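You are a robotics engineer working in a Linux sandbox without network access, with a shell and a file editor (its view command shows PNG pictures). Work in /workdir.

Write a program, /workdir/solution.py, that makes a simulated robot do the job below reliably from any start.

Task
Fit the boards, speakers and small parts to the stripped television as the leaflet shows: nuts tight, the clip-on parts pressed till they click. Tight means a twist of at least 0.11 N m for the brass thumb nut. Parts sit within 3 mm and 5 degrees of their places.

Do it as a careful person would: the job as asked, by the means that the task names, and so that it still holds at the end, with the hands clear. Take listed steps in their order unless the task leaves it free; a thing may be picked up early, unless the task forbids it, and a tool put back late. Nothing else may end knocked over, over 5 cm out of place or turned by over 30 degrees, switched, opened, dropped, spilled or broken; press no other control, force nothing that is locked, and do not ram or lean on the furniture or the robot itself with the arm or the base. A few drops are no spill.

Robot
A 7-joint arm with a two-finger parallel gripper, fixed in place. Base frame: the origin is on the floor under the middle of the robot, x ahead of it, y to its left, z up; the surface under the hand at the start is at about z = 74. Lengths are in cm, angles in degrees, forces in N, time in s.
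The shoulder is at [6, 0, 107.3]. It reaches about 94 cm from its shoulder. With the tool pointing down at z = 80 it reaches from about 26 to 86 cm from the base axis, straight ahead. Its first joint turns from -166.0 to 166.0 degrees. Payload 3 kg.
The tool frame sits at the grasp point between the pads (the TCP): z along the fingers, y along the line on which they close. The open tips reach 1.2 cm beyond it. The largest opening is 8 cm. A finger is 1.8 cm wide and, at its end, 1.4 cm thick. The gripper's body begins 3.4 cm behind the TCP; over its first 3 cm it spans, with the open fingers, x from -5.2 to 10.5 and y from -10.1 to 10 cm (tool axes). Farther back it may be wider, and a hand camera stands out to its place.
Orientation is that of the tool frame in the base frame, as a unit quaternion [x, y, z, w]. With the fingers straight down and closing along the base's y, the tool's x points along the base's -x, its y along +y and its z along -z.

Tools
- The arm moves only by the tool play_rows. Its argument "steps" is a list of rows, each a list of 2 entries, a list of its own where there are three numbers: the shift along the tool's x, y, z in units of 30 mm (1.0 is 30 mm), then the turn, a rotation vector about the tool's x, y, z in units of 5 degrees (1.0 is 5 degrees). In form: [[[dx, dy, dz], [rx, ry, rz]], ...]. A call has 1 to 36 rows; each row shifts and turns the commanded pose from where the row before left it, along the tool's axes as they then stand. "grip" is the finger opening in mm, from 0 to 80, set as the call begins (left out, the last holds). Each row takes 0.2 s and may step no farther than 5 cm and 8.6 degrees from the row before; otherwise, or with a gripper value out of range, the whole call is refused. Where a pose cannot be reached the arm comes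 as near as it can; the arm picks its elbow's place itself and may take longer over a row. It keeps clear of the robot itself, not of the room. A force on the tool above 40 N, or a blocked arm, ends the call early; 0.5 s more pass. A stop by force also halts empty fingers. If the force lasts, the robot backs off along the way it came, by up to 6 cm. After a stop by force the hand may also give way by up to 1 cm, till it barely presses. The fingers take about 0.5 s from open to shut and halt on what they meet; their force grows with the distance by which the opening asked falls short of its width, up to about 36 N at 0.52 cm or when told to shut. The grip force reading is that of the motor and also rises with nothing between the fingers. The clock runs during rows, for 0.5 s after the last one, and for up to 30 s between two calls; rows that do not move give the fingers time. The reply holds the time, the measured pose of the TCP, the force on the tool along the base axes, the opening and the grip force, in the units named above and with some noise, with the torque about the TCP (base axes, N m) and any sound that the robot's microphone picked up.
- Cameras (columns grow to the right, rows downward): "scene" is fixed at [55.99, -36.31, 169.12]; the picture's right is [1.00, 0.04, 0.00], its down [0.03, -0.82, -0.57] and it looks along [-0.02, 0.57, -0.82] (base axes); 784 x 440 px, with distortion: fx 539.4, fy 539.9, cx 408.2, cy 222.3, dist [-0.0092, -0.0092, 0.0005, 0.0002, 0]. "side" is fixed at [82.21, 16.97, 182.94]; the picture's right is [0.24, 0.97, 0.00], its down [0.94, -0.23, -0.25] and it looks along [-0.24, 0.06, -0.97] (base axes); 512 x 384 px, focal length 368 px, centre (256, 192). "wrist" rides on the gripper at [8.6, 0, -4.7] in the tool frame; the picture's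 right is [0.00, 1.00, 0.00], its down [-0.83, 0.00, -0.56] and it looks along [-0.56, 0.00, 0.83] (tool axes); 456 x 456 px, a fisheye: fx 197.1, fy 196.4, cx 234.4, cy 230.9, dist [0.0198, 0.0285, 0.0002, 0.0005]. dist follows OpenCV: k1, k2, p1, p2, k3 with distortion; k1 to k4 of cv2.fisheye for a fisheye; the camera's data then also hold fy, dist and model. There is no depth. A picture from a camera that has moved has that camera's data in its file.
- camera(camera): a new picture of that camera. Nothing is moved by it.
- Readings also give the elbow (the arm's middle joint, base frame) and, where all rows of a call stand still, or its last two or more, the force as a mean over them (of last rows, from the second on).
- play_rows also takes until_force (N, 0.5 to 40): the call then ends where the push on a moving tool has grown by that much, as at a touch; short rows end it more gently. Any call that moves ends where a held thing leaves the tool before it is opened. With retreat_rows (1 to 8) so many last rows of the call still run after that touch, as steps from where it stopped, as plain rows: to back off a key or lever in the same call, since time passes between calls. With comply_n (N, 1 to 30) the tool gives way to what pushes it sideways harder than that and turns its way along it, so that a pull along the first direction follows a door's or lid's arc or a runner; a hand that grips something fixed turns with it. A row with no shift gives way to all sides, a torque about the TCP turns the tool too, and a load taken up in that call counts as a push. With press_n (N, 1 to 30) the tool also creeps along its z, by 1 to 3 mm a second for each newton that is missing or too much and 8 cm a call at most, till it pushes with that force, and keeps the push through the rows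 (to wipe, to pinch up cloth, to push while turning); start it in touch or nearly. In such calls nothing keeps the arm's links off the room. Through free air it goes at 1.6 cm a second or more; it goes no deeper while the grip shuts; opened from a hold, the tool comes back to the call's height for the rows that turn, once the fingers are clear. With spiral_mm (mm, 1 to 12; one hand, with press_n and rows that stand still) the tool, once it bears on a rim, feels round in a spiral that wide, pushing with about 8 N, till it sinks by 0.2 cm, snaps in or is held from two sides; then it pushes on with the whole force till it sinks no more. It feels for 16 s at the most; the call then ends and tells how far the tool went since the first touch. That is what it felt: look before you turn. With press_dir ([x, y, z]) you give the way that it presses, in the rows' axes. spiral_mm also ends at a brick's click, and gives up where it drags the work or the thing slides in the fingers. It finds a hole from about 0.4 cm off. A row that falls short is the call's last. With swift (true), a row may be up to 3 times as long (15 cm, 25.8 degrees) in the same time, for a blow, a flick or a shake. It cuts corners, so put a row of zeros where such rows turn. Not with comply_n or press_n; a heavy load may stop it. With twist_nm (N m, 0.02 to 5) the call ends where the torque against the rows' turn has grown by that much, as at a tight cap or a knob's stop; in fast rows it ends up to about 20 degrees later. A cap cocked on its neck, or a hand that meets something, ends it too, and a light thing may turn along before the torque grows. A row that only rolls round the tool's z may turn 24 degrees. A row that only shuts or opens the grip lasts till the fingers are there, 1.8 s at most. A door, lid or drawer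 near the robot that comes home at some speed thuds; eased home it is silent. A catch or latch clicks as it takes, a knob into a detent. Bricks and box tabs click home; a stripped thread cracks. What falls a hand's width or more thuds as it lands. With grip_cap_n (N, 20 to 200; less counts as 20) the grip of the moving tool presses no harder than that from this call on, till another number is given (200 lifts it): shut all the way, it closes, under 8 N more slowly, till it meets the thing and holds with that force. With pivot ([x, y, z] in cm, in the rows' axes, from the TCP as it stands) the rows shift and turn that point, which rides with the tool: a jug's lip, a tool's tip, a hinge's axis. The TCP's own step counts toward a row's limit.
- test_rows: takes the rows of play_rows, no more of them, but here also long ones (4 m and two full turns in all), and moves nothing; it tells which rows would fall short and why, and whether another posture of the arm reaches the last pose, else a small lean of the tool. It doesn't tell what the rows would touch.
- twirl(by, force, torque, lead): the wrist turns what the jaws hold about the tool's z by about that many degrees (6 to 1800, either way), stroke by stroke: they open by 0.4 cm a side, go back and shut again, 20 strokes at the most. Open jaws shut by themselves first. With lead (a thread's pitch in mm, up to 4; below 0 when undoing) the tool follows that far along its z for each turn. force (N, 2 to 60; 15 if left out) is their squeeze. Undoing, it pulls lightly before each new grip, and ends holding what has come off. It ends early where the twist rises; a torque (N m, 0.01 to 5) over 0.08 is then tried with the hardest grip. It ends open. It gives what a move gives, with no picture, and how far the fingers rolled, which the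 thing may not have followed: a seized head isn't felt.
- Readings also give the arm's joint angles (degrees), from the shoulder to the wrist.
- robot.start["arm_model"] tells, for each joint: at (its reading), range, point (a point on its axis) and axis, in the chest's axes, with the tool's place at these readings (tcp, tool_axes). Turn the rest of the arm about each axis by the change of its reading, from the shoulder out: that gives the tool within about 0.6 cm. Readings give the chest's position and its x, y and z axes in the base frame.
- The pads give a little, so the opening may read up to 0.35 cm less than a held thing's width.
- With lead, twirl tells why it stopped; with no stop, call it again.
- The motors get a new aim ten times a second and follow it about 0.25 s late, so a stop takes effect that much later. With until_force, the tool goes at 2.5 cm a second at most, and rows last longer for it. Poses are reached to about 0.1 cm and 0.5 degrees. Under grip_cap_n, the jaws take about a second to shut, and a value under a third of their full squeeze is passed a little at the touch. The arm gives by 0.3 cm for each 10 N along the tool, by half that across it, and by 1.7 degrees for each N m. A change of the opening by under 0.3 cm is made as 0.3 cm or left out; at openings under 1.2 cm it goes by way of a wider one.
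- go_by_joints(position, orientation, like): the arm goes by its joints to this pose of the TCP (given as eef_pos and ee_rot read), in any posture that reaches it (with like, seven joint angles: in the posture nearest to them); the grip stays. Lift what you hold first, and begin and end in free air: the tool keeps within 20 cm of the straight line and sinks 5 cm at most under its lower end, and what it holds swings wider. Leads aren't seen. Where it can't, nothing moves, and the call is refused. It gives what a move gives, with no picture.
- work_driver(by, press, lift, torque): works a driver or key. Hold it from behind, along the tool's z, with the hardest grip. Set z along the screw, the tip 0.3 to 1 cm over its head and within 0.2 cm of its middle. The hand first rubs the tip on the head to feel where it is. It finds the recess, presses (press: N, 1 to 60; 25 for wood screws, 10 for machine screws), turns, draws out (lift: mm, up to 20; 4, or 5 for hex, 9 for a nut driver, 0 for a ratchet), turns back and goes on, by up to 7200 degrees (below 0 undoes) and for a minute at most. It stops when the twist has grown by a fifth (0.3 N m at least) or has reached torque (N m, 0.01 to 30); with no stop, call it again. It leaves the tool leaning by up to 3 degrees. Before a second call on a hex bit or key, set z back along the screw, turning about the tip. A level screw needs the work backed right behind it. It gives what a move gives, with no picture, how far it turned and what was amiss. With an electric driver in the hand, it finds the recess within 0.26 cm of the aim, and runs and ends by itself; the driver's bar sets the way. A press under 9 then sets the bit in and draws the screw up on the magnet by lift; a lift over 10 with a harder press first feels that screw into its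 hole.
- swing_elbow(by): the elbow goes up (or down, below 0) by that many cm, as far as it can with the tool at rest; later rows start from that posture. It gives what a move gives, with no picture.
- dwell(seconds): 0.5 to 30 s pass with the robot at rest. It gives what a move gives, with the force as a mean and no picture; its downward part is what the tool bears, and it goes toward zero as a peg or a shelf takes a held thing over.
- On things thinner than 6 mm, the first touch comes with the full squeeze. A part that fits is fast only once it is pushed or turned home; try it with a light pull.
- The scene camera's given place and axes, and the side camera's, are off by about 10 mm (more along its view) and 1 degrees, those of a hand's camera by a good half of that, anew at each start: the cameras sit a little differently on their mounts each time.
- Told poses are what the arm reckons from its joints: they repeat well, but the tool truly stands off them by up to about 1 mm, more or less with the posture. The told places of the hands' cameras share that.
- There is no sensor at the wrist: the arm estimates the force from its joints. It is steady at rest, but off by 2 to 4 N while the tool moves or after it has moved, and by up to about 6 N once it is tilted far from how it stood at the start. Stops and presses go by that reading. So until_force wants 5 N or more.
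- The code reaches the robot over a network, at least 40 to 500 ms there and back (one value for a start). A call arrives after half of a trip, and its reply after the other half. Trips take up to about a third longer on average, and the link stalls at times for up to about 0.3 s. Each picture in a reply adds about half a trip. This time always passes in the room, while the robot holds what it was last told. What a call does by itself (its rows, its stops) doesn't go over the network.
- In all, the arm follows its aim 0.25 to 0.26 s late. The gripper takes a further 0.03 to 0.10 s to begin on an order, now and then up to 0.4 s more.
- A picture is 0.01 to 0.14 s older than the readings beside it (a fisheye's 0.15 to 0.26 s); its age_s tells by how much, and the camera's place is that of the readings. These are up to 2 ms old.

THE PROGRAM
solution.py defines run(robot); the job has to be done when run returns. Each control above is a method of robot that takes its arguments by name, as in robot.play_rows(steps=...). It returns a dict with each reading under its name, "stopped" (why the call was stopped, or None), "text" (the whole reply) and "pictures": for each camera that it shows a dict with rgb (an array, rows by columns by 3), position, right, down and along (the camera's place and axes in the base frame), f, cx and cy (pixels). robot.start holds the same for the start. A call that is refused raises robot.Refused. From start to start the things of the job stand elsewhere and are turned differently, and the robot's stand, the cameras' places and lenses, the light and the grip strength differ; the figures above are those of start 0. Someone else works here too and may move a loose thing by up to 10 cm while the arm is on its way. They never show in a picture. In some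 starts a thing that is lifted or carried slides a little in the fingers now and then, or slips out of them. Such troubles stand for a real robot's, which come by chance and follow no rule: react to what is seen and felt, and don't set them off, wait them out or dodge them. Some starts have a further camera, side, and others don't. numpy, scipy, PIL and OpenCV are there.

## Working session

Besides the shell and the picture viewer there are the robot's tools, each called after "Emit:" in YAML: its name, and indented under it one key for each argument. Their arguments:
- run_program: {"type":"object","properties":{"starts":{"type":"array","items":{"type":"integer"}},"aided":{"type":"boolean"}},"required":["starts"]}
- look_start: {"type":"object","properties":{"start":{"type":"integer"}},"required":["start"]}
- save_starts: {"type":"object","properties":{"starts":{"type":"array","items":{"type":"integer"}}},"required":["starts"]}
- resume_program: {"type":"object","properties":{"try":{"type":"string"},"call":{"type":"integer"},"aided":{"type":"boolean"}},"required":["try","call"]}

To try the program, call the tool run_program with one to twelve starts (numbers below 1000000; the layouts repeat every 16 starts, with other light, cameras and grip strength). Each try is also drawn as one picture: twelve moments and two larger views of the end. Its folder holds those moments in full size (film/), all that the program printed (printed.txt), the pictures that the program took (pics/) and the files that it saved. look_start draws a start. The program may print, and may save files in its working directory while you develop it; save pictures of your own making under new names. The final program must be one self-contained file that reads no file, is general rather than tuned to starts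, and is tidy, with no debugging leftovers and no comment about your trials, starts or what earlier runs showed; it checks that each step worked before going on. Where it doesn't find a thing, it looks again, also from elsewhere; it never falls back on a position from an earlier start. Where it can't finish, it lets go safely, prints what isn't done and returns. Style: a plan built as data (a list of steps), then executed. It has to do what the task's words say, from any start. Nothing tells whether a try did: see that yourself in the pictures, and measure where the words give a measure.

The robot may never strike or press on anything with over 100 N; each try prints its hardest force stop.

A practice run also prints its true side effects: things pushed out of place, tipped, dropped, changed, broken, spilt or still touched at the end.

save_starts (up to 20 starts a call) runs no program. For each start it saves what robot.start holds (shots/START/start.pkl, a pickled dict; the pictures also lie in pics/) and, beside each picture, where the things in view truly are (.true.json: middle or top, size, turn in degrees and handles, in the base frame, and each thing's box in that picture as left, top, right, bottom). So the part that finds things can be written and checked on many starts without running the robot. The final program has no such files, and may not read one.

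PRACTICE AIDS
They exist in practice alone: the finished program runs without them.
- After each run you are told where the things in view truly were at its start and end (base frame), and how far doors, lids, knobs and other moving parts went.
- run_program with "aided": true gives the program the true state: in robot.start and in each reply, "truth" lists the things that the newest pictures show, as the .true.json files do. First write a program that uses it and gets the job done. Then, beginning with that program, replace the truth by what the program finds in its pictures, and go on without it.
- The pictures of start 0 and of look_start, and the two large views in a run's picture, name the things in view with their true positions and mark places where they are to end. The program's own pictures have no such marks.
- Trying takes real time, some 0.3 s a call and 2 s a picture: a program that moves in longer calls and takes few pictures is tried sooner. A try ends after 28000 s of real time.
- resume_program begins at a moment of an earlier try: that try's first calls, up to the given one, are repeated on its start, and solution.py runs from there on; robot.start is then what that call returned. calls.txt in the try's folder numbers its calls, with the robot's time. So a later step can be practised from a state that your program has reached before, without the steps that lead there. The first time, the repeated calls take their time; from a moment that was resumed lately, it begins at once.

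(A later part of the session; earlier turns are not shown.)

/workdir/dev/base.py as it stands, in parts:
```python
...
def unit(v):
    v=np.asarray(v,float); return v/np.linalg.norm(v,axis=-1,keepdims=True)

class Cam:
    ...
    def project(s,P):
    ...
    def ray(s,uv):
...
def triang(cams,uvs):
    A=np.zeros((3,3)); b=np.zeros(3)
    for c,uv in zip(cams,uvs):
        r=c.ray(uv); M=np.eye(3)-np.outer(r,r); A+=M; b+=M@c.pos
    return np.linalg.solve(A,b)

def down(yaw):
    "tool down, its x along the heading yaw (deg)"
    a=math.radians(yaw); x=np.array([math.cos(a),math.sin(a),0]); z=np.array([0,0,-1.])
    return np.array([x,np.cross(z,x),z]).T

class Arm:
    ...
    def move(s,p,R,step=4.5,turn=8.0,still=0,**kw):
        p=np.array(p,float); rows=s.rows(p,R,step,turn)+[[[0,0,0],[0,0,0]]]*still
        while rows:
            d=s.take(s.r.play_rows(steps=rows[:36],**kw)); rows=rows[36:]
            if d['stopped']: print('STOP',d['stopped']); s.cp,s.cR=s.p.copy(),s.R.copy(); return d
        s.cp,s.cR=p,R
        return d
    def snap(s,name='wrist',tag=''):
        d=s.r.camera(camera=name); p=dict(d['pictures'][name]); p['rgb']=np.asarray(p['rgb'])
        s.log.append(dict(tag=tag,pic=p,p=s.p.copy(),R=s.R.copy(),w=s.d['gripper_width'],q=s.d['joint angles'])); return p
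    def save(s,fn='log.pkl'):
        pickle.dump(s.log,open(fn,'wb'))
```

View /workdir/v/a.png

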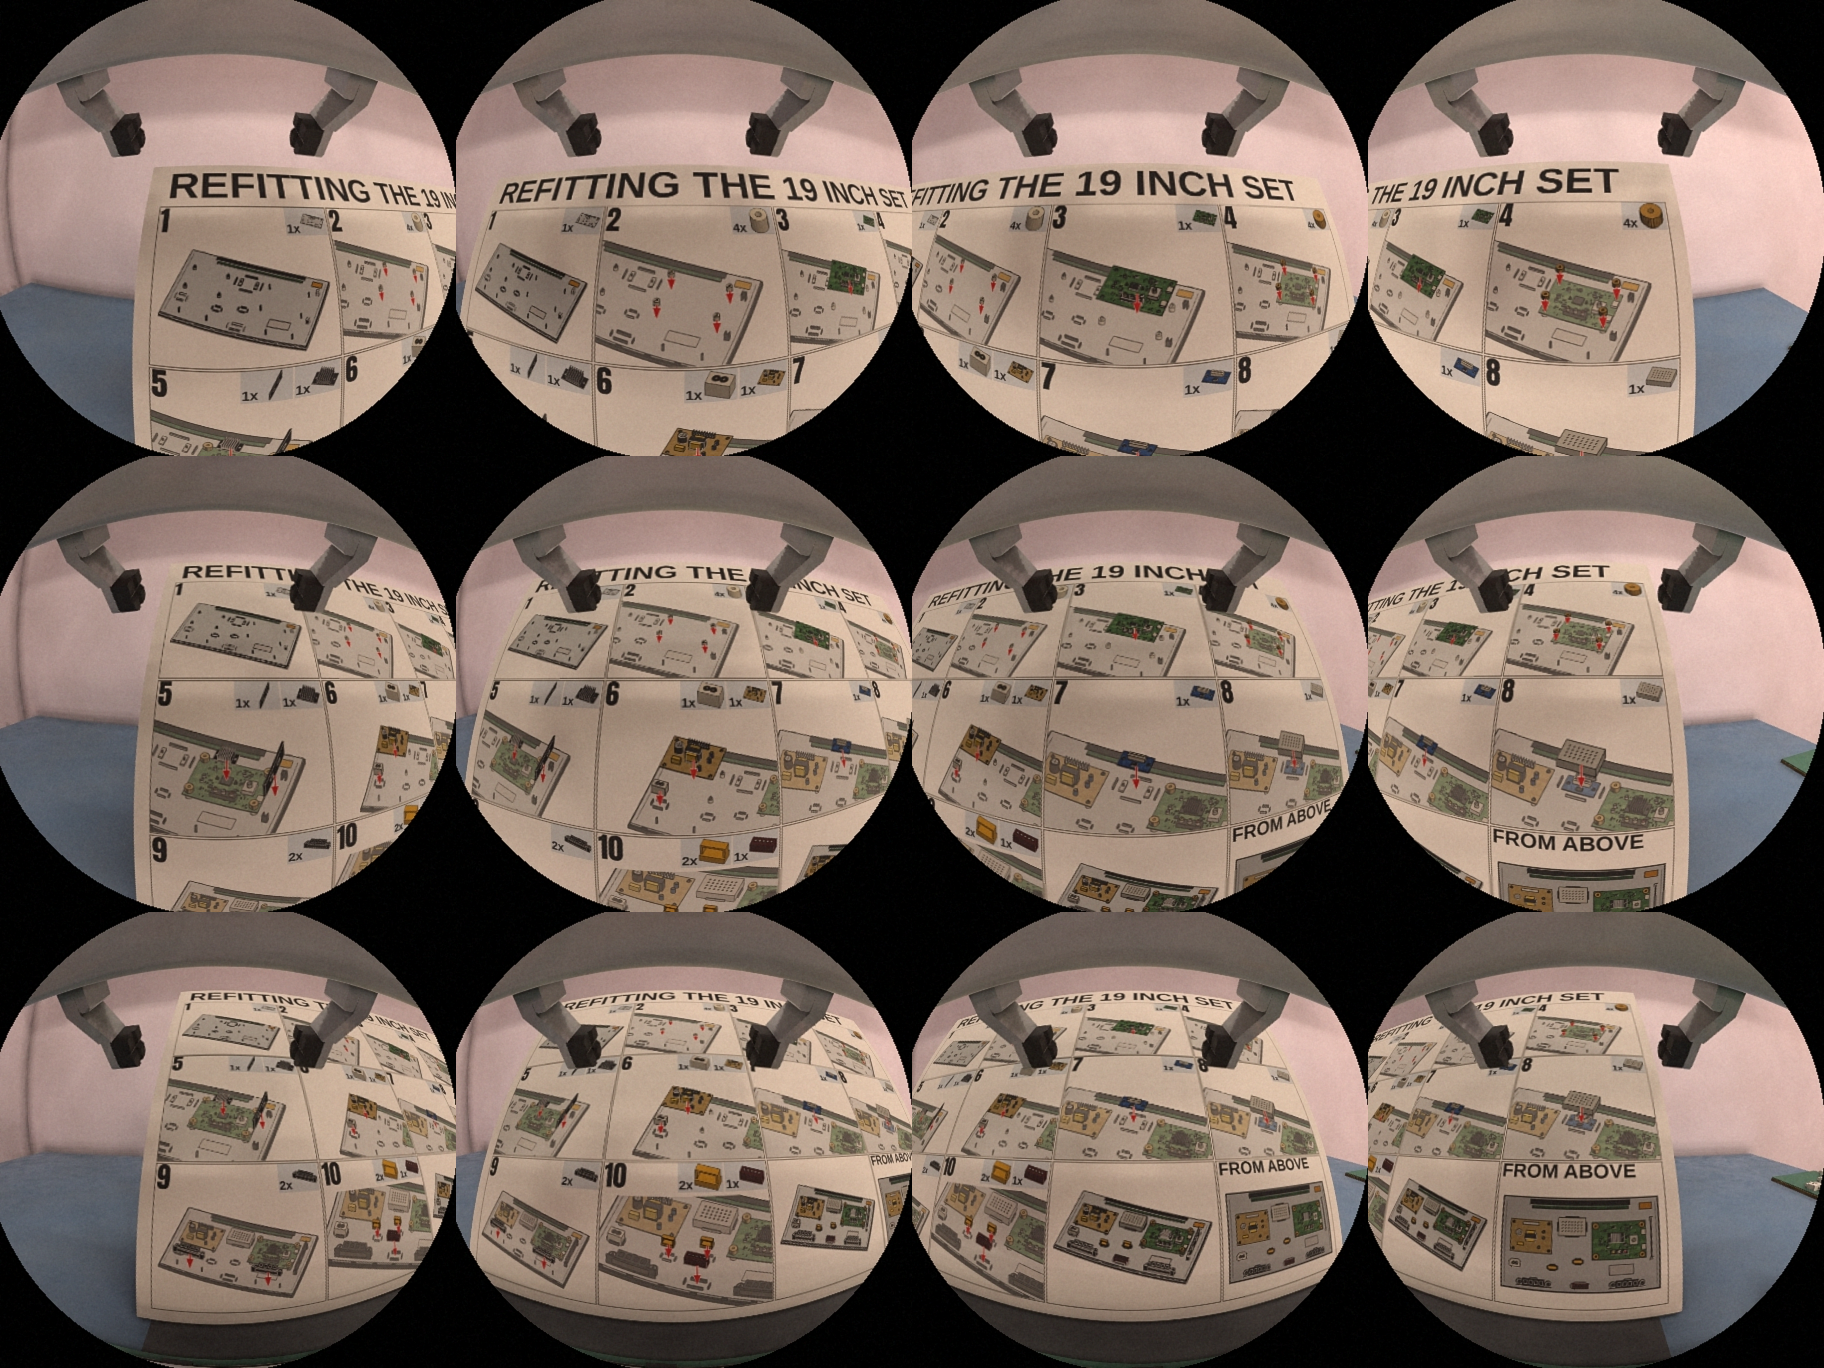

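```bash
cd /workdir && cat > dev/ba.py <<'E'
"""hand-eye bundle adjustment from SIFT tracks (development tool)"""
from base import *
from scipy.optimize import least_squares
from scipy.sparse import lil_matrix
import copy
def corrected(cam,x,intr=None):
    c=copy.copy(cam); c.pos=cam.pos+cam.R@x[:3]; c.R=cam.R@Rot.from_rotvec(x[3:6]).as_matrix()
    if len(x)>6: c.f=cam.f*(1+x[6]); c.c=cam.c+x[7:9]
    return c
def ortho(cam,O,U,V,u0,u1,v0,v1,res,img=None,interp=cv2.INTER_CUBIC):
    us=np.arange(u0,u1,res); vs=np.arange(v1,v0,-res)
    P=O+us[None,:,None]*U+vs[:,None,None]*V
    uv=cam.project(P).astype(np.float32)
    return cv2.remap(cam.rgb if img is None else img,uv[...,0],uv[...,1],interp)
E
python3 - <<'E'
import sys; sys.path.insert(0,'/workdir/dev')
from ba import *
L=pickle.load(open('/workdir/runs/003_start0/log.pkl','rb'))
C={l['tag']:Cam(l['pic']) for l in L}
def f(tag,x,y):
    j,i=int(tag[4]),int(tag[5]); return C[tag],(455-(x-456*i),455-(y-456*j))
for n,o in [('r1c1',[f('leaf00',329,207),f('leaf01',605,206),f('leaf10',312,582),f('leaf11',623,582)]),
 ('r1c3',[f('leaf02',1223,201),f('leaf03',1497,201),f('leaf13',1515,577)]),
 ('r3c1',[f('leaf20',322,1162),f('leaf21',598,1161),f('leaf10',335,824),f('leaf11',597,837)]),
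 ('r3c3',[f('leaf22',1219,1160),f('leaf23',1499,1160),f('leaf13',1490,827)])]:
    print(n,triang([a for a,b in o],[b for a,b in o]).round(2))
E
```

```text
r1c1 [70.87 60.99 98.1 ]
r1c3 [85.13 47.44 98.36]
r3c1 [65.12 55.56 82.99]
r3c3 [79.67 41.4  83.09]
```

```bash
cd /workdir && cat > dev/e2.py <<'E'
def run(robot):
    A=Arm(robot)
    U=unit([1,-1,0.]);V=unit([1,1,0.]);O=np.array([58.2,32.5,0])
    def view(c,yaw,z,tag,back=0):
        R=down(yaw); p=np.array([c[0],c[1],z])-R[:,0]*(8.6-back)
        if abs(A.cp[2]-z)>0.1 and A.cp[2]<z: A.move([A.cp[0],A.cp[1],z],A.cR)
        if A.cp[2]>z+0.1: A.move([p[0],p[1],A.cp[2]],R)
        d=A.move(p,R,still=2); A.snap(tag=tag); print(tag,p.round(1),d['eef_pos'],d['joint angles'])
    A.move([45,25,104],down(225))
    for u in (-30,0,30):
        view(O+u*U-12*V,225,100,f'high{u}')
    for yaw in (135,180,225,270,315):
        view(O-4*V,yaw,92,f'cal{yaw}',back=4)
    for v in (-11,-3,3):
        for u in ((-17,-8.5,0,8.5,17) if v!=-3 else (17,8.5,0,-8.5,-17)):
            view(O+u*U+v*V,225,82,f'tv{u}_{v}')
    A.move(A.cp-8*V+[0,0,12],A.cR)
    a=np.array([70.87,60.99,98.15]); r=unit(np.array([85.13+79.67-70.87-65.12,47.44+41.4-60.99-55.56,0])); u=np.array([5.6,5.7,15.2]); u=unit(u-r*(u@r)); n=np.cross(r,u)
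    z=-n*math.cos(.2)+u*math.sin(.2)*0; 
    z=unit(-n+u*math.tan(math.radians(10))); x=unit(-u-z*(-u@z)); R=np.array([x,np.cross(z,x),z]).T
    first=True
    for j,i in [(0,0),(0,1),(0,2),(0,3),(1,3),(1,2),(1,1),(1,0),(2,0),(2,1),(2,2),(2,3)]:
        P=a+r*(i-0.5)*9.95-u*((j+0.5)*8.52+(1.0 if j<2 else 0.3))
        c=P+n*6.6; p=c-R@np.array([8.6,0,-4.7])
        if first: A.move(p+n*8,R); first=False
        d=A.move(p,R,still=2); print(i,j,p.round(1),d['eef_pos'],d['contact_force'])
        A.snap(tag=f'leaf{j}{i}')
    A.move(A.cp+n*10+[0,0,5],R)
    A.save()
E
cat dev/base.py dev/e2.py > solution.py
```

```text
(no output)
```

Emit:
run_program:
  starts: [0]

```text
start 0: the program ran to its end; ended at 87 s after 77 calls; force stops 0; side effects: none; picture: runs/004_start0/film.png
truly, at the start (base frame, cm): nylon spacer middle [36.7, 24.8, 74.6], turned 81.0 degrees; nylon spacer middle [33.1, 31.8, 75.4], turned -127.0 degrees; nylon spacer middle [41.6, 22.8, 75.4], turned -68.0 degrees; nylon spacer middle [32.1, 34.9, 75.4], turned 172.0 degrees; green main board middle [85.7, 17.1, 76.8], turned -87.0 degrees; blue timing board middle [27.7, 60.2, 76.3], turned -45.0 degrees; brass thumb nut middle [37.1, 33.1, 75.5], turned -71.0 degrees; brass thumb nut middle [46.8, 22.2, 75.5], turned 22.0 degrees; brass thumb nut middle [51.2, 10.2, 74.7], turned 68.0 degrees; brass thumb nut middle [51.6, 18.5, 75.5], turned 4.0 degrees; black heat sink middle [84.3, -5.6, 75.3], turned 11.0 degrees; brown supply board middle [37.5, 67.2, 77.1], turned -32.0 degrees; tin shield middle [37.5, 51.0, 75.8], turned 32.0 degrees; small speaker middle [29.1, 48.1, 76.0], turned -45.0 degrees; small speaker middle [59.5, -0.8, 75.3], turned 144.0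 degrees; white mains inlet middle [23.3, 57.8, 75.7], turned 179.0 degrees
truly, at the end (base frame, cm): nylon spacer middle [41.6, 22.8, 75.4], turned -68.0 degrees; green main board middle [85.7, 17.1, 76.8], turned -87.0 degrees; blue timing board middle [27.7, 60.2, 76.3], turned -45.0 degrees; brass thumb nut middle [46.8, 22.2, 75.5], turned 22.0 degrees; brass thumb nut middle [51.2, 10.2, 74.7], turned 68.0 degrees; brass thumb nut middle [51.6, 18.5, 75.5], turned 4.0 degrees; black heat sink middle [84.3, -5.6, 75.3], turned 11.0 degrees; brown supply board middle [37.5, 67.2, 77.1], turned -32.0 degrees; tin shield middle [37.5, 51.0, 75.8], turned 32.0 degrees; small speaker middle [29.1, 48.1, 76.0], turned -45.0 degrees; small speaker middle [59.5, -0.8, 75.3], turned 144.0 degrees; white mains inlet middle [23.3, 57.8, 75.7], turned 179.0 degrees; red key block middle [14.6, 53.8, 75.7], turned 83.0 degrees; yellow cable saddle middle [25.2, 44.4, 75.4], turned 28.0 degrees; yellow cable saddle middle [92.3, 2.5, 74.6], turned -63.0 degrees; black socket plate middle [79.0, -3.7, 76.5], turned -45.0 degrees
45.2, 59.7]
cal180 [60.  29.7 92. ] [60.01, 29.6, 92.06] [54.7, 24.6, -27.7, 111.7, 15.1, 47.3, 19.0]
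cal225 [58.6 32.9 92. ] [58.64, 32.84, 92.01] [49.1, 23.7, -18.3, 111.0, 10.0, 46.6, -19.6]
cal270 [55.4 34.3 92. ] [55.43, 34.22, 92.04] [46.1, 20.2, -11.9, 115.5, 5.8, 44.8, -59.2]
cal315 [52.1 32.9 92. ] [52.16, 32.84, 92.03] [40.2, 14.8, -4.8, 123.2, 1.7, 42.0, -100.7]
tv-17_-11 [44.5 42.8 82. ] [44.51, 42.76, 82.03] [59.4, 28.2, -11.0, 121.4, 9.9, 31.1, -3.9]
tv-8.5_-11 [50.5 36.8 82. ] [50.53, 36.7, 82.03] [51.5, 28.4, -11.5, 121.1, 10.4, 31.3, -12.7]
tv0_-11 [56.5 30.8 82. ] [56.54, 30.66, 82.04] [43.5, 30.2, -12.0, 117.9, 11.0, 32.8, -21.3]
tv8.5_-11 [62.5 24.8 82. ] [62.56, 24.7, 82.09] [35.7, 33.5, -12.2, 112.0, 11.5, 35.5, -29.1]
tv17_-11 [68.5 18.8 82. ] [68.57, 18.7, 82.04] [29.4, 38.6, -13.7, 103.0, 13.3, 39.8, -36.8]
tv17_-3 [74.2 24.4 82. ] [74.18, 24.27, 82.04] [29.3, 49.7, -12.5, 82.1, 12.5, 49.3, -32.1]
tv8.5_-3 [68.2 30.4 82. ] [68.21, 30.36, 82.05] [36.1, 44.2, -11.7, 92.3, 11.6, 44.5, -25.8]
tv0_-3 [62.2 36.5 82. ] [62.21, 36.37, 82.02] [43.9, 40.9, -12.3, 98.4, 12.0, 42.1, -19.3]
tv-8.5_-3 [56.1 42.5 82. ] [56.21, 42.4, 82.03] [50.5, 39.0, -11.1, 101.7, 10.9, 40.5, -11.5]
tv-17_-3 [50.1 48.5 82. ] [50.21, 48.44, 82.01] [56.8, 38.6, -9.9, 102.1, 9.7, 40.2, -3.4]
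tv-17_3 [54.4 52.7 82. ] [54.42, 52.64, 81.97] [54.8, 48.0, -9.3, 84.8, 9.4, 48.1, -2.7]
tv-8.5_3 [60.4 46.7 82. ] [60.46, 46.59, 81.99] [49.6, 48.5, -11.3, 84.3, 11.4, 48.5, -10.5]
tv0_3 [66.4 40.7 82. ] [66.47, 40.58, 82.02] [42.6, 50.6, -11.3, 80.2, 11.5, 50.4, -17.0]
tv8.5_3 [72.4 34.7 82. ] [72.48, 34.61, 82.06] [35.4, 55.0, -11.3, 72.1, 11.4, 54.1, -22.9]
tv17_3 [78.4 28.7 82. ] [78.4, 28.56, 82.1] [27.9, 62.4, -11.0, 58.2, 11.2, 60.5, -27.8]
0 0 [ 66.5  63.6 103.3] [66.46, 63.49, 103.3] [-4.7, 0.4, 0.5]
1 0 [ 73.6  56.7 103.3] [73.7, 56.59, 103.26] [-3.1, 0.5, -0.3]
2 0 [ 80.8  49.8 103.3] [80.89, 49.68, 103.34] [-3.7, -1.0, 0.8]
3 0 [ 88.   42.9 103.3] [88.06, 42.85, 103.38] [-3.1, 0.7, -1.6]
3 1 [85.2 40.  95.8] [85.27, 40.02, 95.84] [-3.1, 0.8, -0.7]
2 1 [78.1 46.9 95.8] [78.14, 46.84, 95.85] [-4.4, -0.7, -0.1]
1 1 [70.9 53.8 95.8] [70.91, 53.8, 95.8] [-3.4, 1.1, -0.3]
0 1 [63.7 60.7 95.8] [63.81, 60.72, 95.76] [-3.5, 0.4, -0.5]
0 2 [61.2 58.1 88.9] [63.81, 60.72, 95.75] [-3.5, 0.4, -0.4]
1 2 [68.4 51.2 88.9] [70.98, 53.84, 95.85] [-4.7, 1.0, 0.6]
2 2 [75.5 44.3 88.9] [78.2, 46.88, 95.84] [-2.4, 1.0, -0.9]
3 2 [82.7 37.4 88.9] [85.33, 39.99, 95.85] [-3.4, 1.4, -0.6]
```

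```bash
cd /workdir; head -8 runs/004_start0/printed.txt; tail -12 runs/004_start0/calls.txt;  python3 - <<'E'
import sys; sys.path.insert(0,'/workdir/dev')
from ba import *
from PIL import Image
L=pickle.load(open('runs/004_start0/log.pkl','rb'))
C={l['tag']:Cam(l['pic']) for l in L}
a=np.array([70.87,60.99,98.15]); r=unit(np.array([85.13+79.67-70.87-65.12,47.44+41.4-60.99-55.56,0])); u=np.array([5.6,5.7,15.2]); u=unit(u-r*(u@r))
ims=[]
for j,i in [(0,2),(1,0),(1,1),(1,2)]:
    ims.append(ortho(C[f'leaf{j}{i}'],a+r*(i-1)*9.95-u*(j+1)*8.52,r,u,-.5,10.3,-.5,9,0.014))
W=np.vstack([np.hstack(ims[:2]),np.hstack(ims[2:])])
Image.fromarray(W).save('v/a.png')
print([ (l['tag'],l['q']) for l in L[-6:]])
E
```

```text
high-30 [ 34.6  51.3 100. ] [34.61, 51.31, 99.94] [70.4, 11.2, -9.9, 115.2, 2.1, 53.9, 14.4]
high0 [ 55.8  30.1 100. ] [55.79, 30.04, 100.06] [50.3, 10.6, -19.9, 116.5, 4.1, 53.6, -16.7]
high30 [ 77.    8.9 100. ] [77.04, 8.77, 100.05] [25.8, 36.1, -25.0, 80.4, 15.4, 66.8, -46.1]
cal135 [58.6 26.4 92. ] [58.58, 26.38, 92.06] [61.0, 21.8, -35.7, 118.0, 17.7, 45.2, 59.7]
cal180 [60.  29.7 92. ] [60.01, 29.6, 92.06] [54.7, 24.6, -27.7, 111.7, 15.1, 47.3, 19.0]
cal225 [58.6 32.9 92. ] [58.64, 32.84, 92.01] [49.1, 23.7, -18.3, 111.0, 10.0, 46.6, -19.6]
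cal270 [55.4 34.3 92. ] [55.43, 34.22, 92.04] [46.1, 20.2, -11.9, 115.5, 5.8, 44.8, -59.2]
cal315 [52.1 32.9 92. ] [52.16, 32.84, 92.03] [40.2, 14.8, -4.8, 123.2, 1.7, 42.0, -100.7]
66 74.5 s camera
67 77.2 s play_rows
68 77.4 s camera
69 79.2 s play_rows
70 79.3 s camera
71 81.1 s play_rows
72 81.3 s camera
73 83.1 s play_rows
74 83.2 s camera
75 85.0 s play_rows
76 85.2 s camera
77 86.6 s play_rows
[('leaf11', [8.6, 69.4, 54.1, 83.2, 12.1, -31.0, -60.5]), ('leaf10', [47.9, 55.7, -2.3, 85.1, 0.1, -32.8, 1.8]), ('leaf20', [47.9, 55.7, -2.3, 85.1, 0.1, -32.8, 1.8]), ('leaf21', [33.0, 57.2, 4.6, 82.0, -17.1, -31.4, 7.7]), ('leaf22', [16.0, 63.6, 16.7, 71.6, -39.1, -25.4, 14.3]), ('leaf23', [-7.2, 85.3, 60.2, 58.8, -65.8, -4.3, -3.5])]
```

View /workdir/v/a.png

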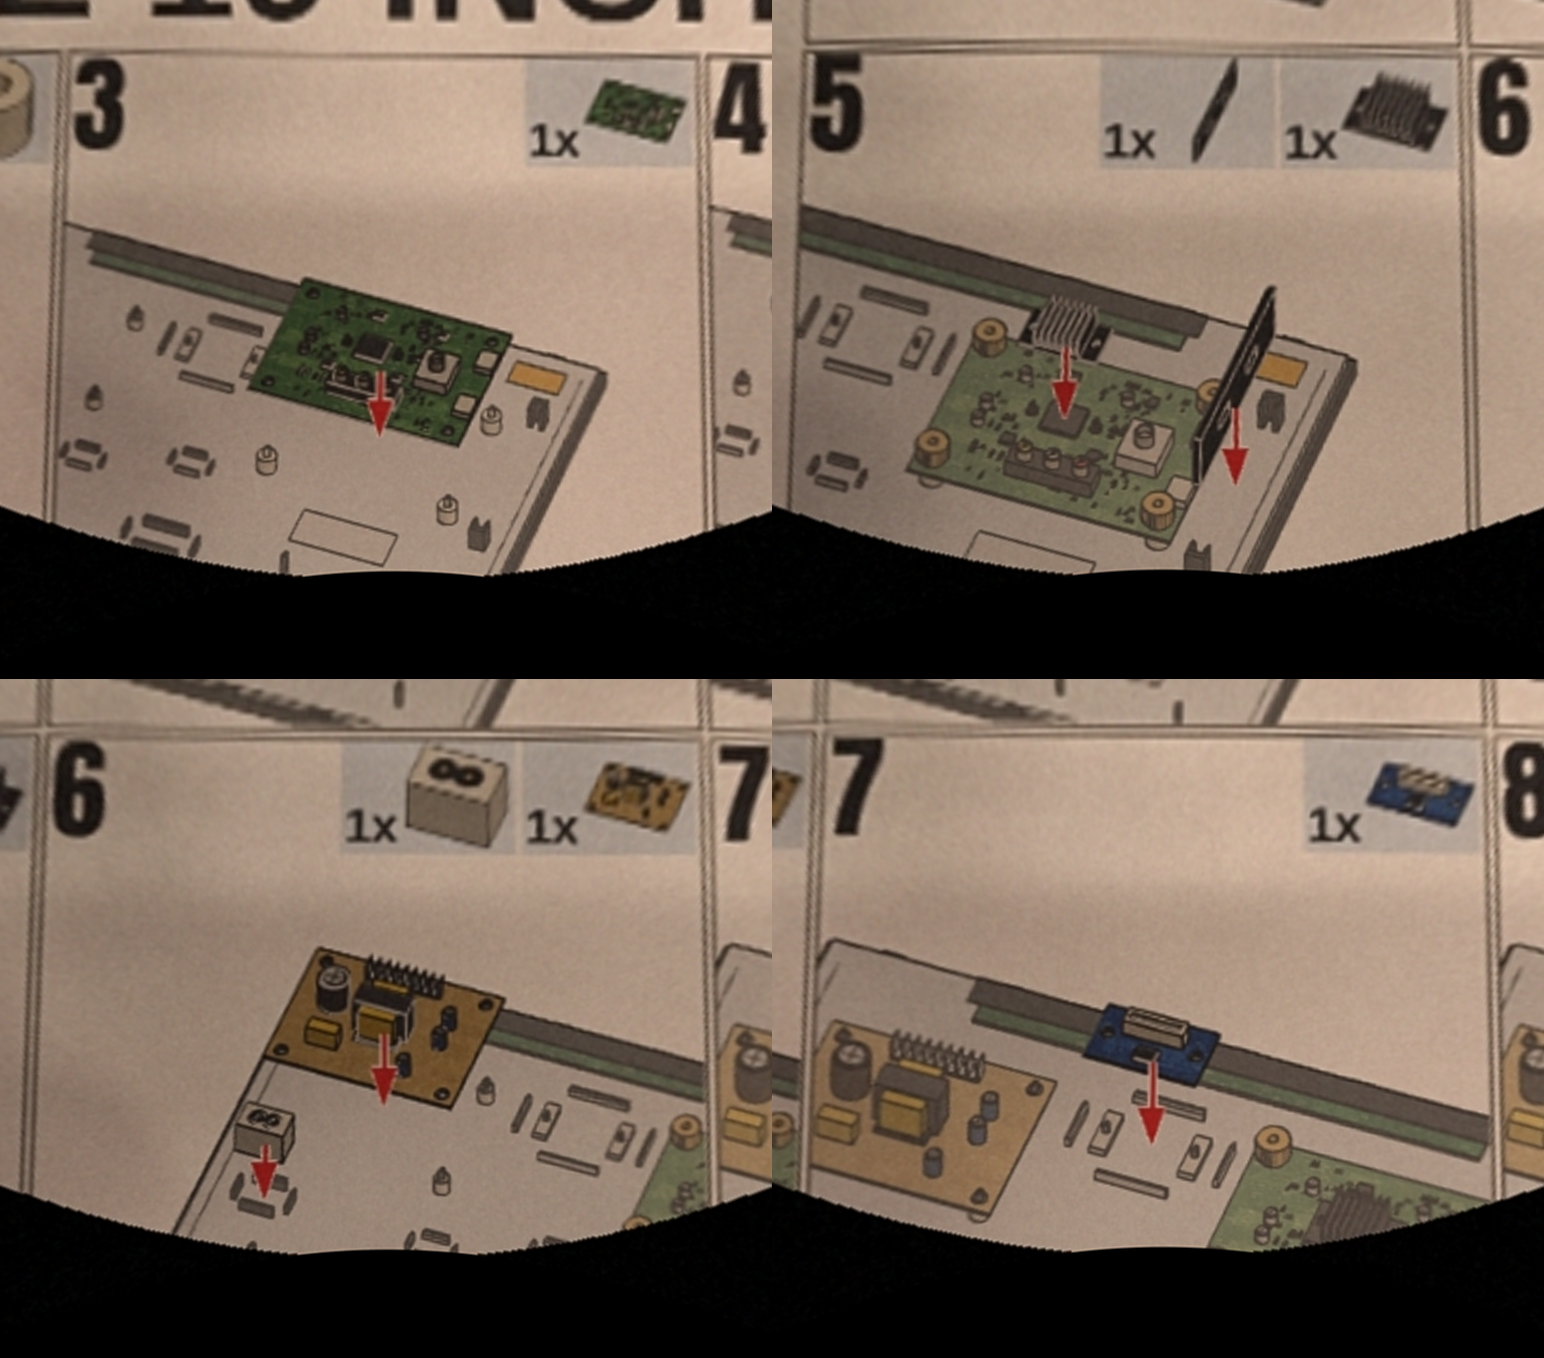

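```bash
cd /workdir; python3 - <<'E'
import sys; sys.path.insert(0,'/workdir/dev')
from ba import *
from PIL import Image
L=pickle.load(open('runs/004_start0/log.pkl','rb'))
C={l['tag']:Cam(l['pic']) for l in L}
tags=[['high-30','high0','high30','cal135'],['tv-17_-11','tv-8.5_-11','tv8.5_-11','tv17_-11'],['tv-17_3','tv-8.5_3','tv0_3','tv17_3']]
W=np.vstack([np.hstack([C[t].rgb[::-1,::-1] for t in r]) for r in tags])
Image.fromarray(W).save('v/a.png')
E
```

```text
(no output)
```

View /workdir/v/a.png

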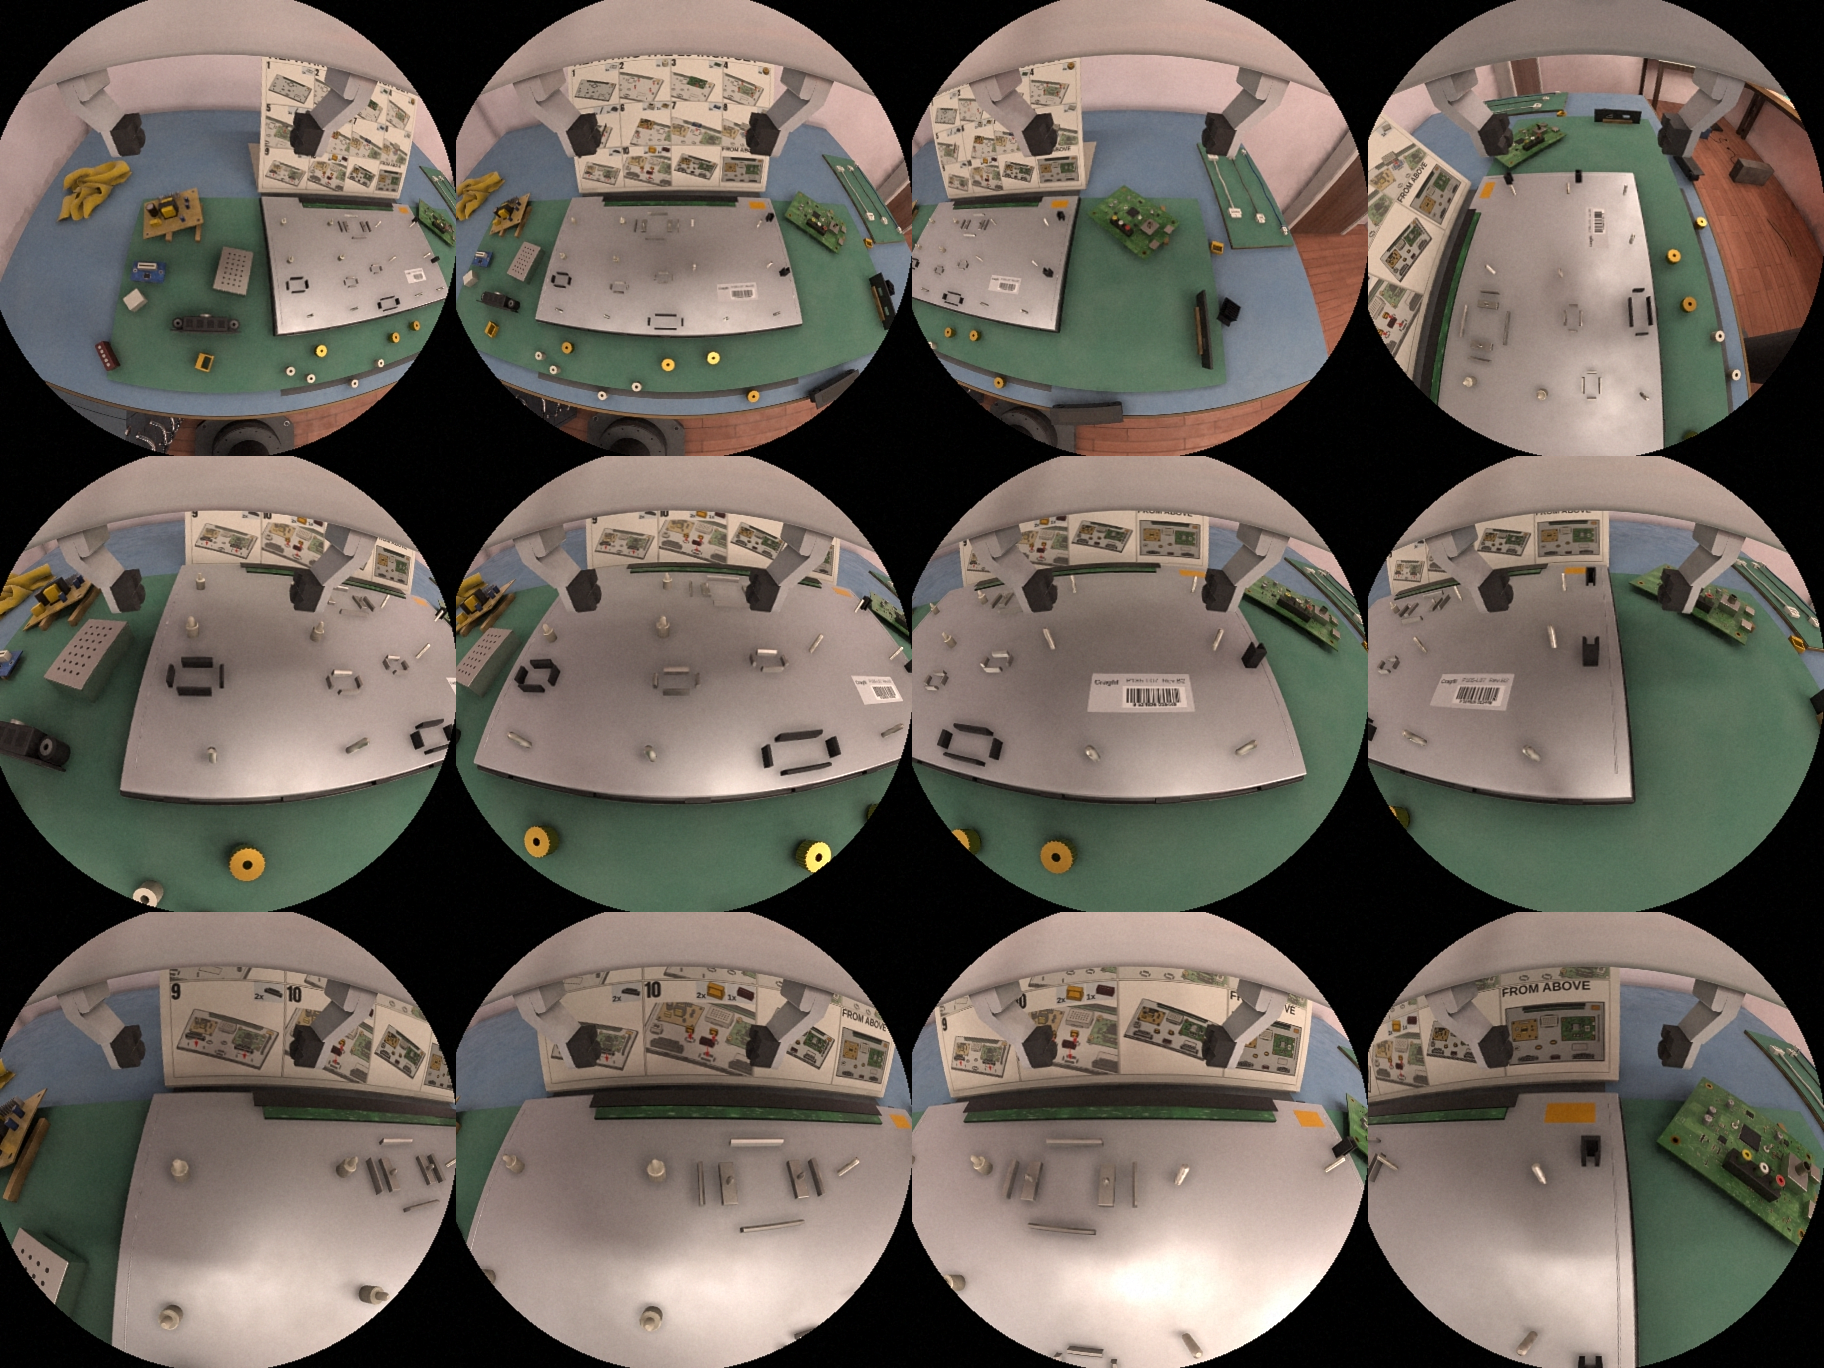

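```bash
cd /workdir; cat >> dev/ba.py <<'E'
def feats(cam):
    g=cv2.resize(cv2.cvtColor(cam.rgb,cv2.COLOR_RGB2GRAY),None,fx=2,fy=2,interpolation=cv2.INTER_CUBIC)
    m=np.zeros(g.shape,np.uint8); cv2.circle(m,(468,462),440,255,-1); m[590:]=0
    m[590:800,340:600]=255
    k,d=cv2.SIFT_create(contrastThreshold=0.02,enable_precise_upscale=True).detectAndCompute(g,m)
    return (np.array([p.pt for p in k])+.5)/2-.5,d
def pairs(cams):
    F=[feats(c) for c in cams]; out=[]; bf=cv2.BFMatcher()
    for i in range(len(cams)):
        for j in range(i):
            if np.linalg.norm(cams[i].pos-cams[j].pos)>25: continue
            ms=[a for a,b in bf.knnMatch(F[i][1],F[j][1],k=2) if a.distance<0.7*b.distance]
            if len(ms)<8: continue
            a=F[i][0][[m.queryIdx for m in ms]]; b=F[j][0][[m.trainIdx for m in ms]]
            e=epi(cams[i],cams[j],a,b); ok=abs(e)<10
            out.append((i,j,a[ok],b[ok]))
    return out
def epi(c1,c2,a,b):
    r1,r2=c1.ray(a),c2.ray(b); t=unit(c2.pos-c1.pos)
    n1=np.cross(t,r1); n2=np.cross(t,r2)
    return 197*(n1*r2).sum(-1)/np.sqrt((n1*n1).sum(-1)+(n2*n2).sum(-1))
def calib(cams,P,n=6):
    def res(x):
        cs=[corrected(c,x) for c in cams]
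        return np.concatenate([epi(cs[i],cs[j],a,b) for i,j,a,b in P]+[x[:3]*.3])
    x=np.zeros(n)
    for s in (2,.7,.3):
        r=least_squares(res,x,loss='cauchy',f_scale=s,x_scale=([1,1,1,.03,.03,.03,.02,3,3])[:n]); x=r.x
    e=res(x); J=r.jac
    return x,np.median(abs(e)),len(e),np.sqrt(np.diag(np.linalg.inv(J.T@J)))*.3
E
python3 - <<'E'
import sys; sys.path.insert(0,'/workdir/dev')
from ba import *
np.set_printoptions(precision=4,suppress=True,linewidth=150)
L=pickle.load(open('runs/004_start0/log.pkl','rb'))
for l in L[::5]:
    c=Cam(l['pic']); print(l['R'].T@(c.pos-l['p']), np.degrees(Rot.from_matrix(l['R'].T@c.R).as_rotvec()))
cams=[Cam(l['pic']) for l in L[:31]]
P=pairs(cams)
print(calib(cams,P)); print(calib(cams,P,9))
P2=[p for p in P if p[0]<23]
print(calib(cams,P2));print(calib(cams,P2,9))
E
```

```text
[ 8.4854  0.0787 -4.6973] [-26.9375 -26.8415  86.9933]
[ 8.5403  0.1067 -4.6459] [-27.0027 -26.8108  87.0407]
[ 8.5226  0.0769 -4.6494] [-27.0674 -26.7753  86.9217]
[ 8.5346  0.086  -4.662 ] [-27.0913 -26.8375  87.0055]
[ 8.5028  0.0947 -4.6785] [-27.001  -26.8704  86.9255]
[ 8.6158  0.1217 -4.6607] [-26.8834 -26.9901  87.0705]
[ 8.6052  0.0823 -4.6449] [-27.0773 -26.8817  87.107 ]
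(array([-0.2007, -0.0647, -0.1288,  0.0009,  0.0012, -0.0049]), np.float64(0.22587576511040128), 14120, array([0.0028, 0.0163, 0.023 , 0.0001, 0.0001, 0.0001]))
(array([-0.251 ,  0.0051, -0.1887, -0.0011, -0.0028, -0.0044,  0.0001, -1.0382,  0.5428]), np.float64(0.2207585541752991), 14120, array([0.0052, 0.0197, 0.0236, 0.0003, 0.0004, 0.0001, 0.0003, 0.0986, 0.0854]))
(array([-0.1986,  0.6108, -1.1232,  0.0008,  0.0011, -0.0049]), np.float64(0.18256321525177416), 11568, array([0.0031, 0.3525, 0.5192, 0.0001, 0.0001, 0.0001]))
(array([-0.2687, -0.7287,  0.8884, -0.0011, -0.0043, -0.0039,  0.0001, -1.4007,  0.5391]), np.float64(0.17585615893433043), 11568, array([0.0064, 0.3538, 0.522 , 0.0003, 0.0005, 0.0002, 0.0003, 0.1189, 0.0895]))
```

```bash
cd /workdir; python3 - <<'E'
import sys; sys.path.insert(0,'/workdir/dev')
from ba import *
from PIL import Image
np.set_printoptions(precision=2,suppress=True,linewidth=150)
L=pickle.load(open('runs/004_start0/log.pkl','rb'))
x=np.array([-0.251 ,  0.0051, -0.1887, -0.0011, -0.0028, -0.0044,  0.0001, -1.0382,  0.5428])
C={l['tag']:corrected(Cam(l['pic']),x) for l in L}
U=unit([1,-1,0.]);V=unit([1,1,0.]);O=np.array([58.2,32.5,0])
# height of the label by photo-consistency
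for z in np.arange(75.6,76.9,.1):
    I=[ortho(C[t],O+[0,0,z],U,V,5,14,-10,-3,.04).astype(float).mean(2) for t in ('tv8.5_-11','tv17_-11','tv0_-11','cal225')]
    I=[i-cv2.GaussianBlur(i,(0,0),8) for i in I]
    print(round(z,2),np.corrcoef([i.ravel() for i in I])[0])
E
```

```text
75.6 [ 1.    0.1   0.06 -0.  ]
75.7 [ 1.    0.11  0.02 -0.02]
75.8 [ 1.    0.03  0.12 -0.06]
75.9 [ 1.   -0.01  0.28 -0.11]
76.0 [ 1.    0.12  0.23 -0.15]
76.1 [ 1.    0.3   0.08 -0.15]
76.2 [ 1.    0.2   0.14 -0.12]
76.3 [ 1.    0.08  0.24 -0.03]
76.4 [1.   0.19 0.24 0.09]
76.5 [1.   0.2  0.16 0.22]
76.6 [1.   0.16 0.33 0.32]
76.7 [1.   0.15 0.62 0.36]
76.8 [1.   0.4  0.37 0.36]
76.9 [1.   0.53 0.18 0.32]
```

```bash
cd /workdir; python3 - <<'E'
import sys; sys.path.insert(0,'/workdir/dev')
from ba import *
from PIL import Image
np.set_printoptions(precision=2,suppress=True,linewidth=150)
L=pickle.load(open('runs/004_start0/log.pkl','rb'))
x=np.array([-0.251 ,  0.0051, -0.1887, -0.0011, -0.0028, -0.0044,  0.0001, -1.0382,  0.5428])
C={l['tag']:corrected(Cam(l['pic']),x) for l in L}
U=unit([1,-1,0.]);V=unit([1,1,0.]);O=np.array([58.2,32.5,0])
z=76.85
ts=('tv8.5_-11','tv17_-11','tv0_-11','cal135','cal180','cal225','cal270','cal315','high0')
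I=[ortho(C[t],O+[0,0,z],U,V,4,16,-12,-2,.025) for t in ts]
Image.fromarray(np.vstack([np.hstack(I[i:i+3]) for i in (0,3,6)])).save('v/a.png')
g=[cv2.GaussianBlur(i.mean(2).astype(np.float32),(0,0),4) for i in I]
for t,a in zip(ts,g):
    r=cv2.matchTemplate(a,g[0][90:270,70:390],cv2.TM_CCOEFF_NORMED); _,m,_,l=cv2.minMaxLoc(r)
    print(t,round(m,2),(l[0]-70)*.025,-(l[1]-90)*.025, (C[t].pos-O)@U,(C[t].pos-O)@V)
E
```

```text
tv8.5_-11 1.0 0.0 0.0 8.814418678848728 -11.026420147915116
tv17_-11 0.7 -0.05 -0.1 17.306750288755843 -11.061662684482023
tv0_-11 0.78 -0.125 -0.07500000000000001 0.2937525326133462 -11.104228849296174
cal135 0.37 -0.125 -0.05 -4.174564478072243 -4.26797112354407
cal180 0.36 -0.1 -0.025 -2.7446531279337942 -7.002639523695199
cal225 0.3 -0.1 -0.05 0.21596385591143755 -8.099624962744087
cal270 0.21 2.25 2.25 3.0142969091487783 -6.633013928274119
cal315 0.3 -1.175 -2.075 4.096852897393371 -3.716048791389088
high0 0.51 -0.07500000000000001 -0.025 0.15872072749065508 -12.044281026527246
```

View /workdir/v/a.png

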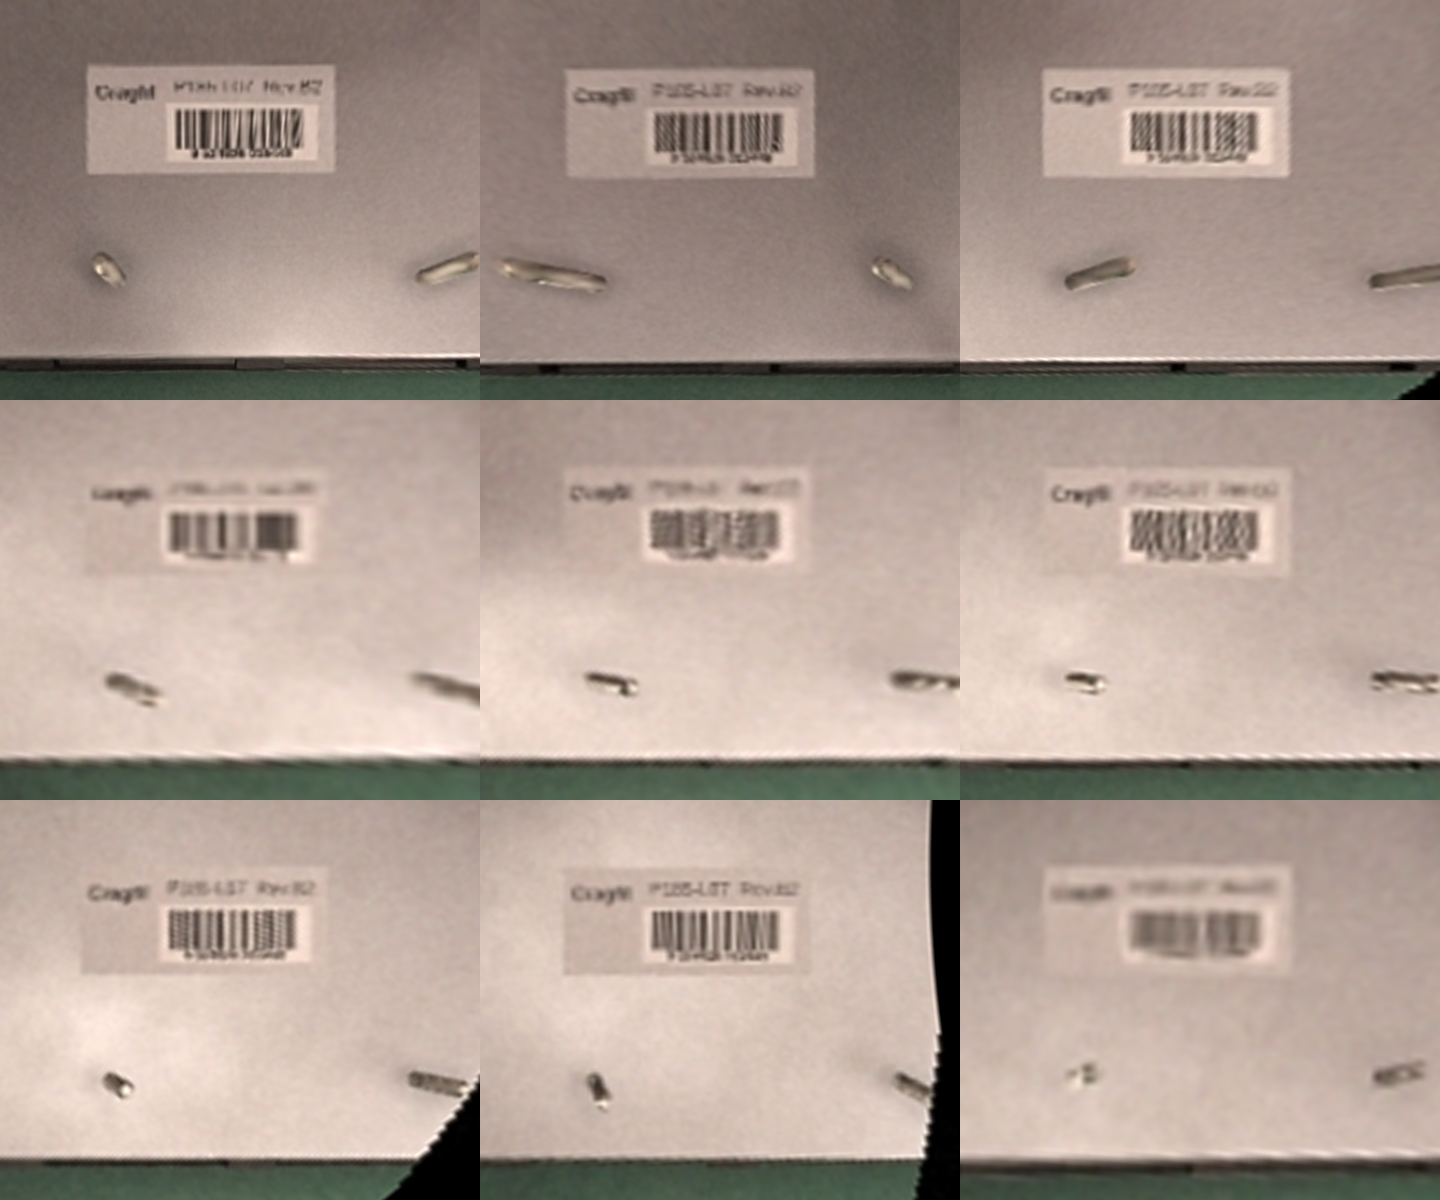

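```bash
cd /workdir && cat > dev/e3.py <<'E'
def run(robot):
    A=Arm(robot)
    U=unit([1,-1,0.]);V=unit([1,1,0.]);O=np.array([58.2,32.5,0])
    R=down(225)
    A.move([55,25,104],R)
    for k,(u,v) in enumerate([(0,-11),(8.5,-11),(8.5,-4),(8.5,-11),(17,-11),(8.5,-11)]):
        p=O+u*U+v*V+[0,0,82]-R[:,0]*8.6
        d=A.move(p,R,still=0); print('cmd',p.round(2),d['t'],d['eef_pos'],d['ee_rot'])
        for i in range(4):
            q=A.snap(tag=f's{k}_{i}'); print('    ',q['position'],q['along'],q['age_s'])
            if i==2: d=robot.dwell(seconds=1.0); print('   dw',d['t'],d['eef_pos'],d['contact_force'])
    print(robot.camera(camera='wrist')['text'])
    print(robot.test_rows(steps=[[[0,0,-3],[0,0,0]],[[-30,0,0],[0,0,0]]]))
    print(robot.test_rows(steps=[[[0,0,-3],[0,0,0]],[[0,0,0],[0,0,50]]]))
    print(robot.test_rows(steps=[[[0,0,-3],[0,0,0]]]))
    A.save()
E
cat dev/base.py dev/e3.py > solution.py
```

```text
(no output)
```

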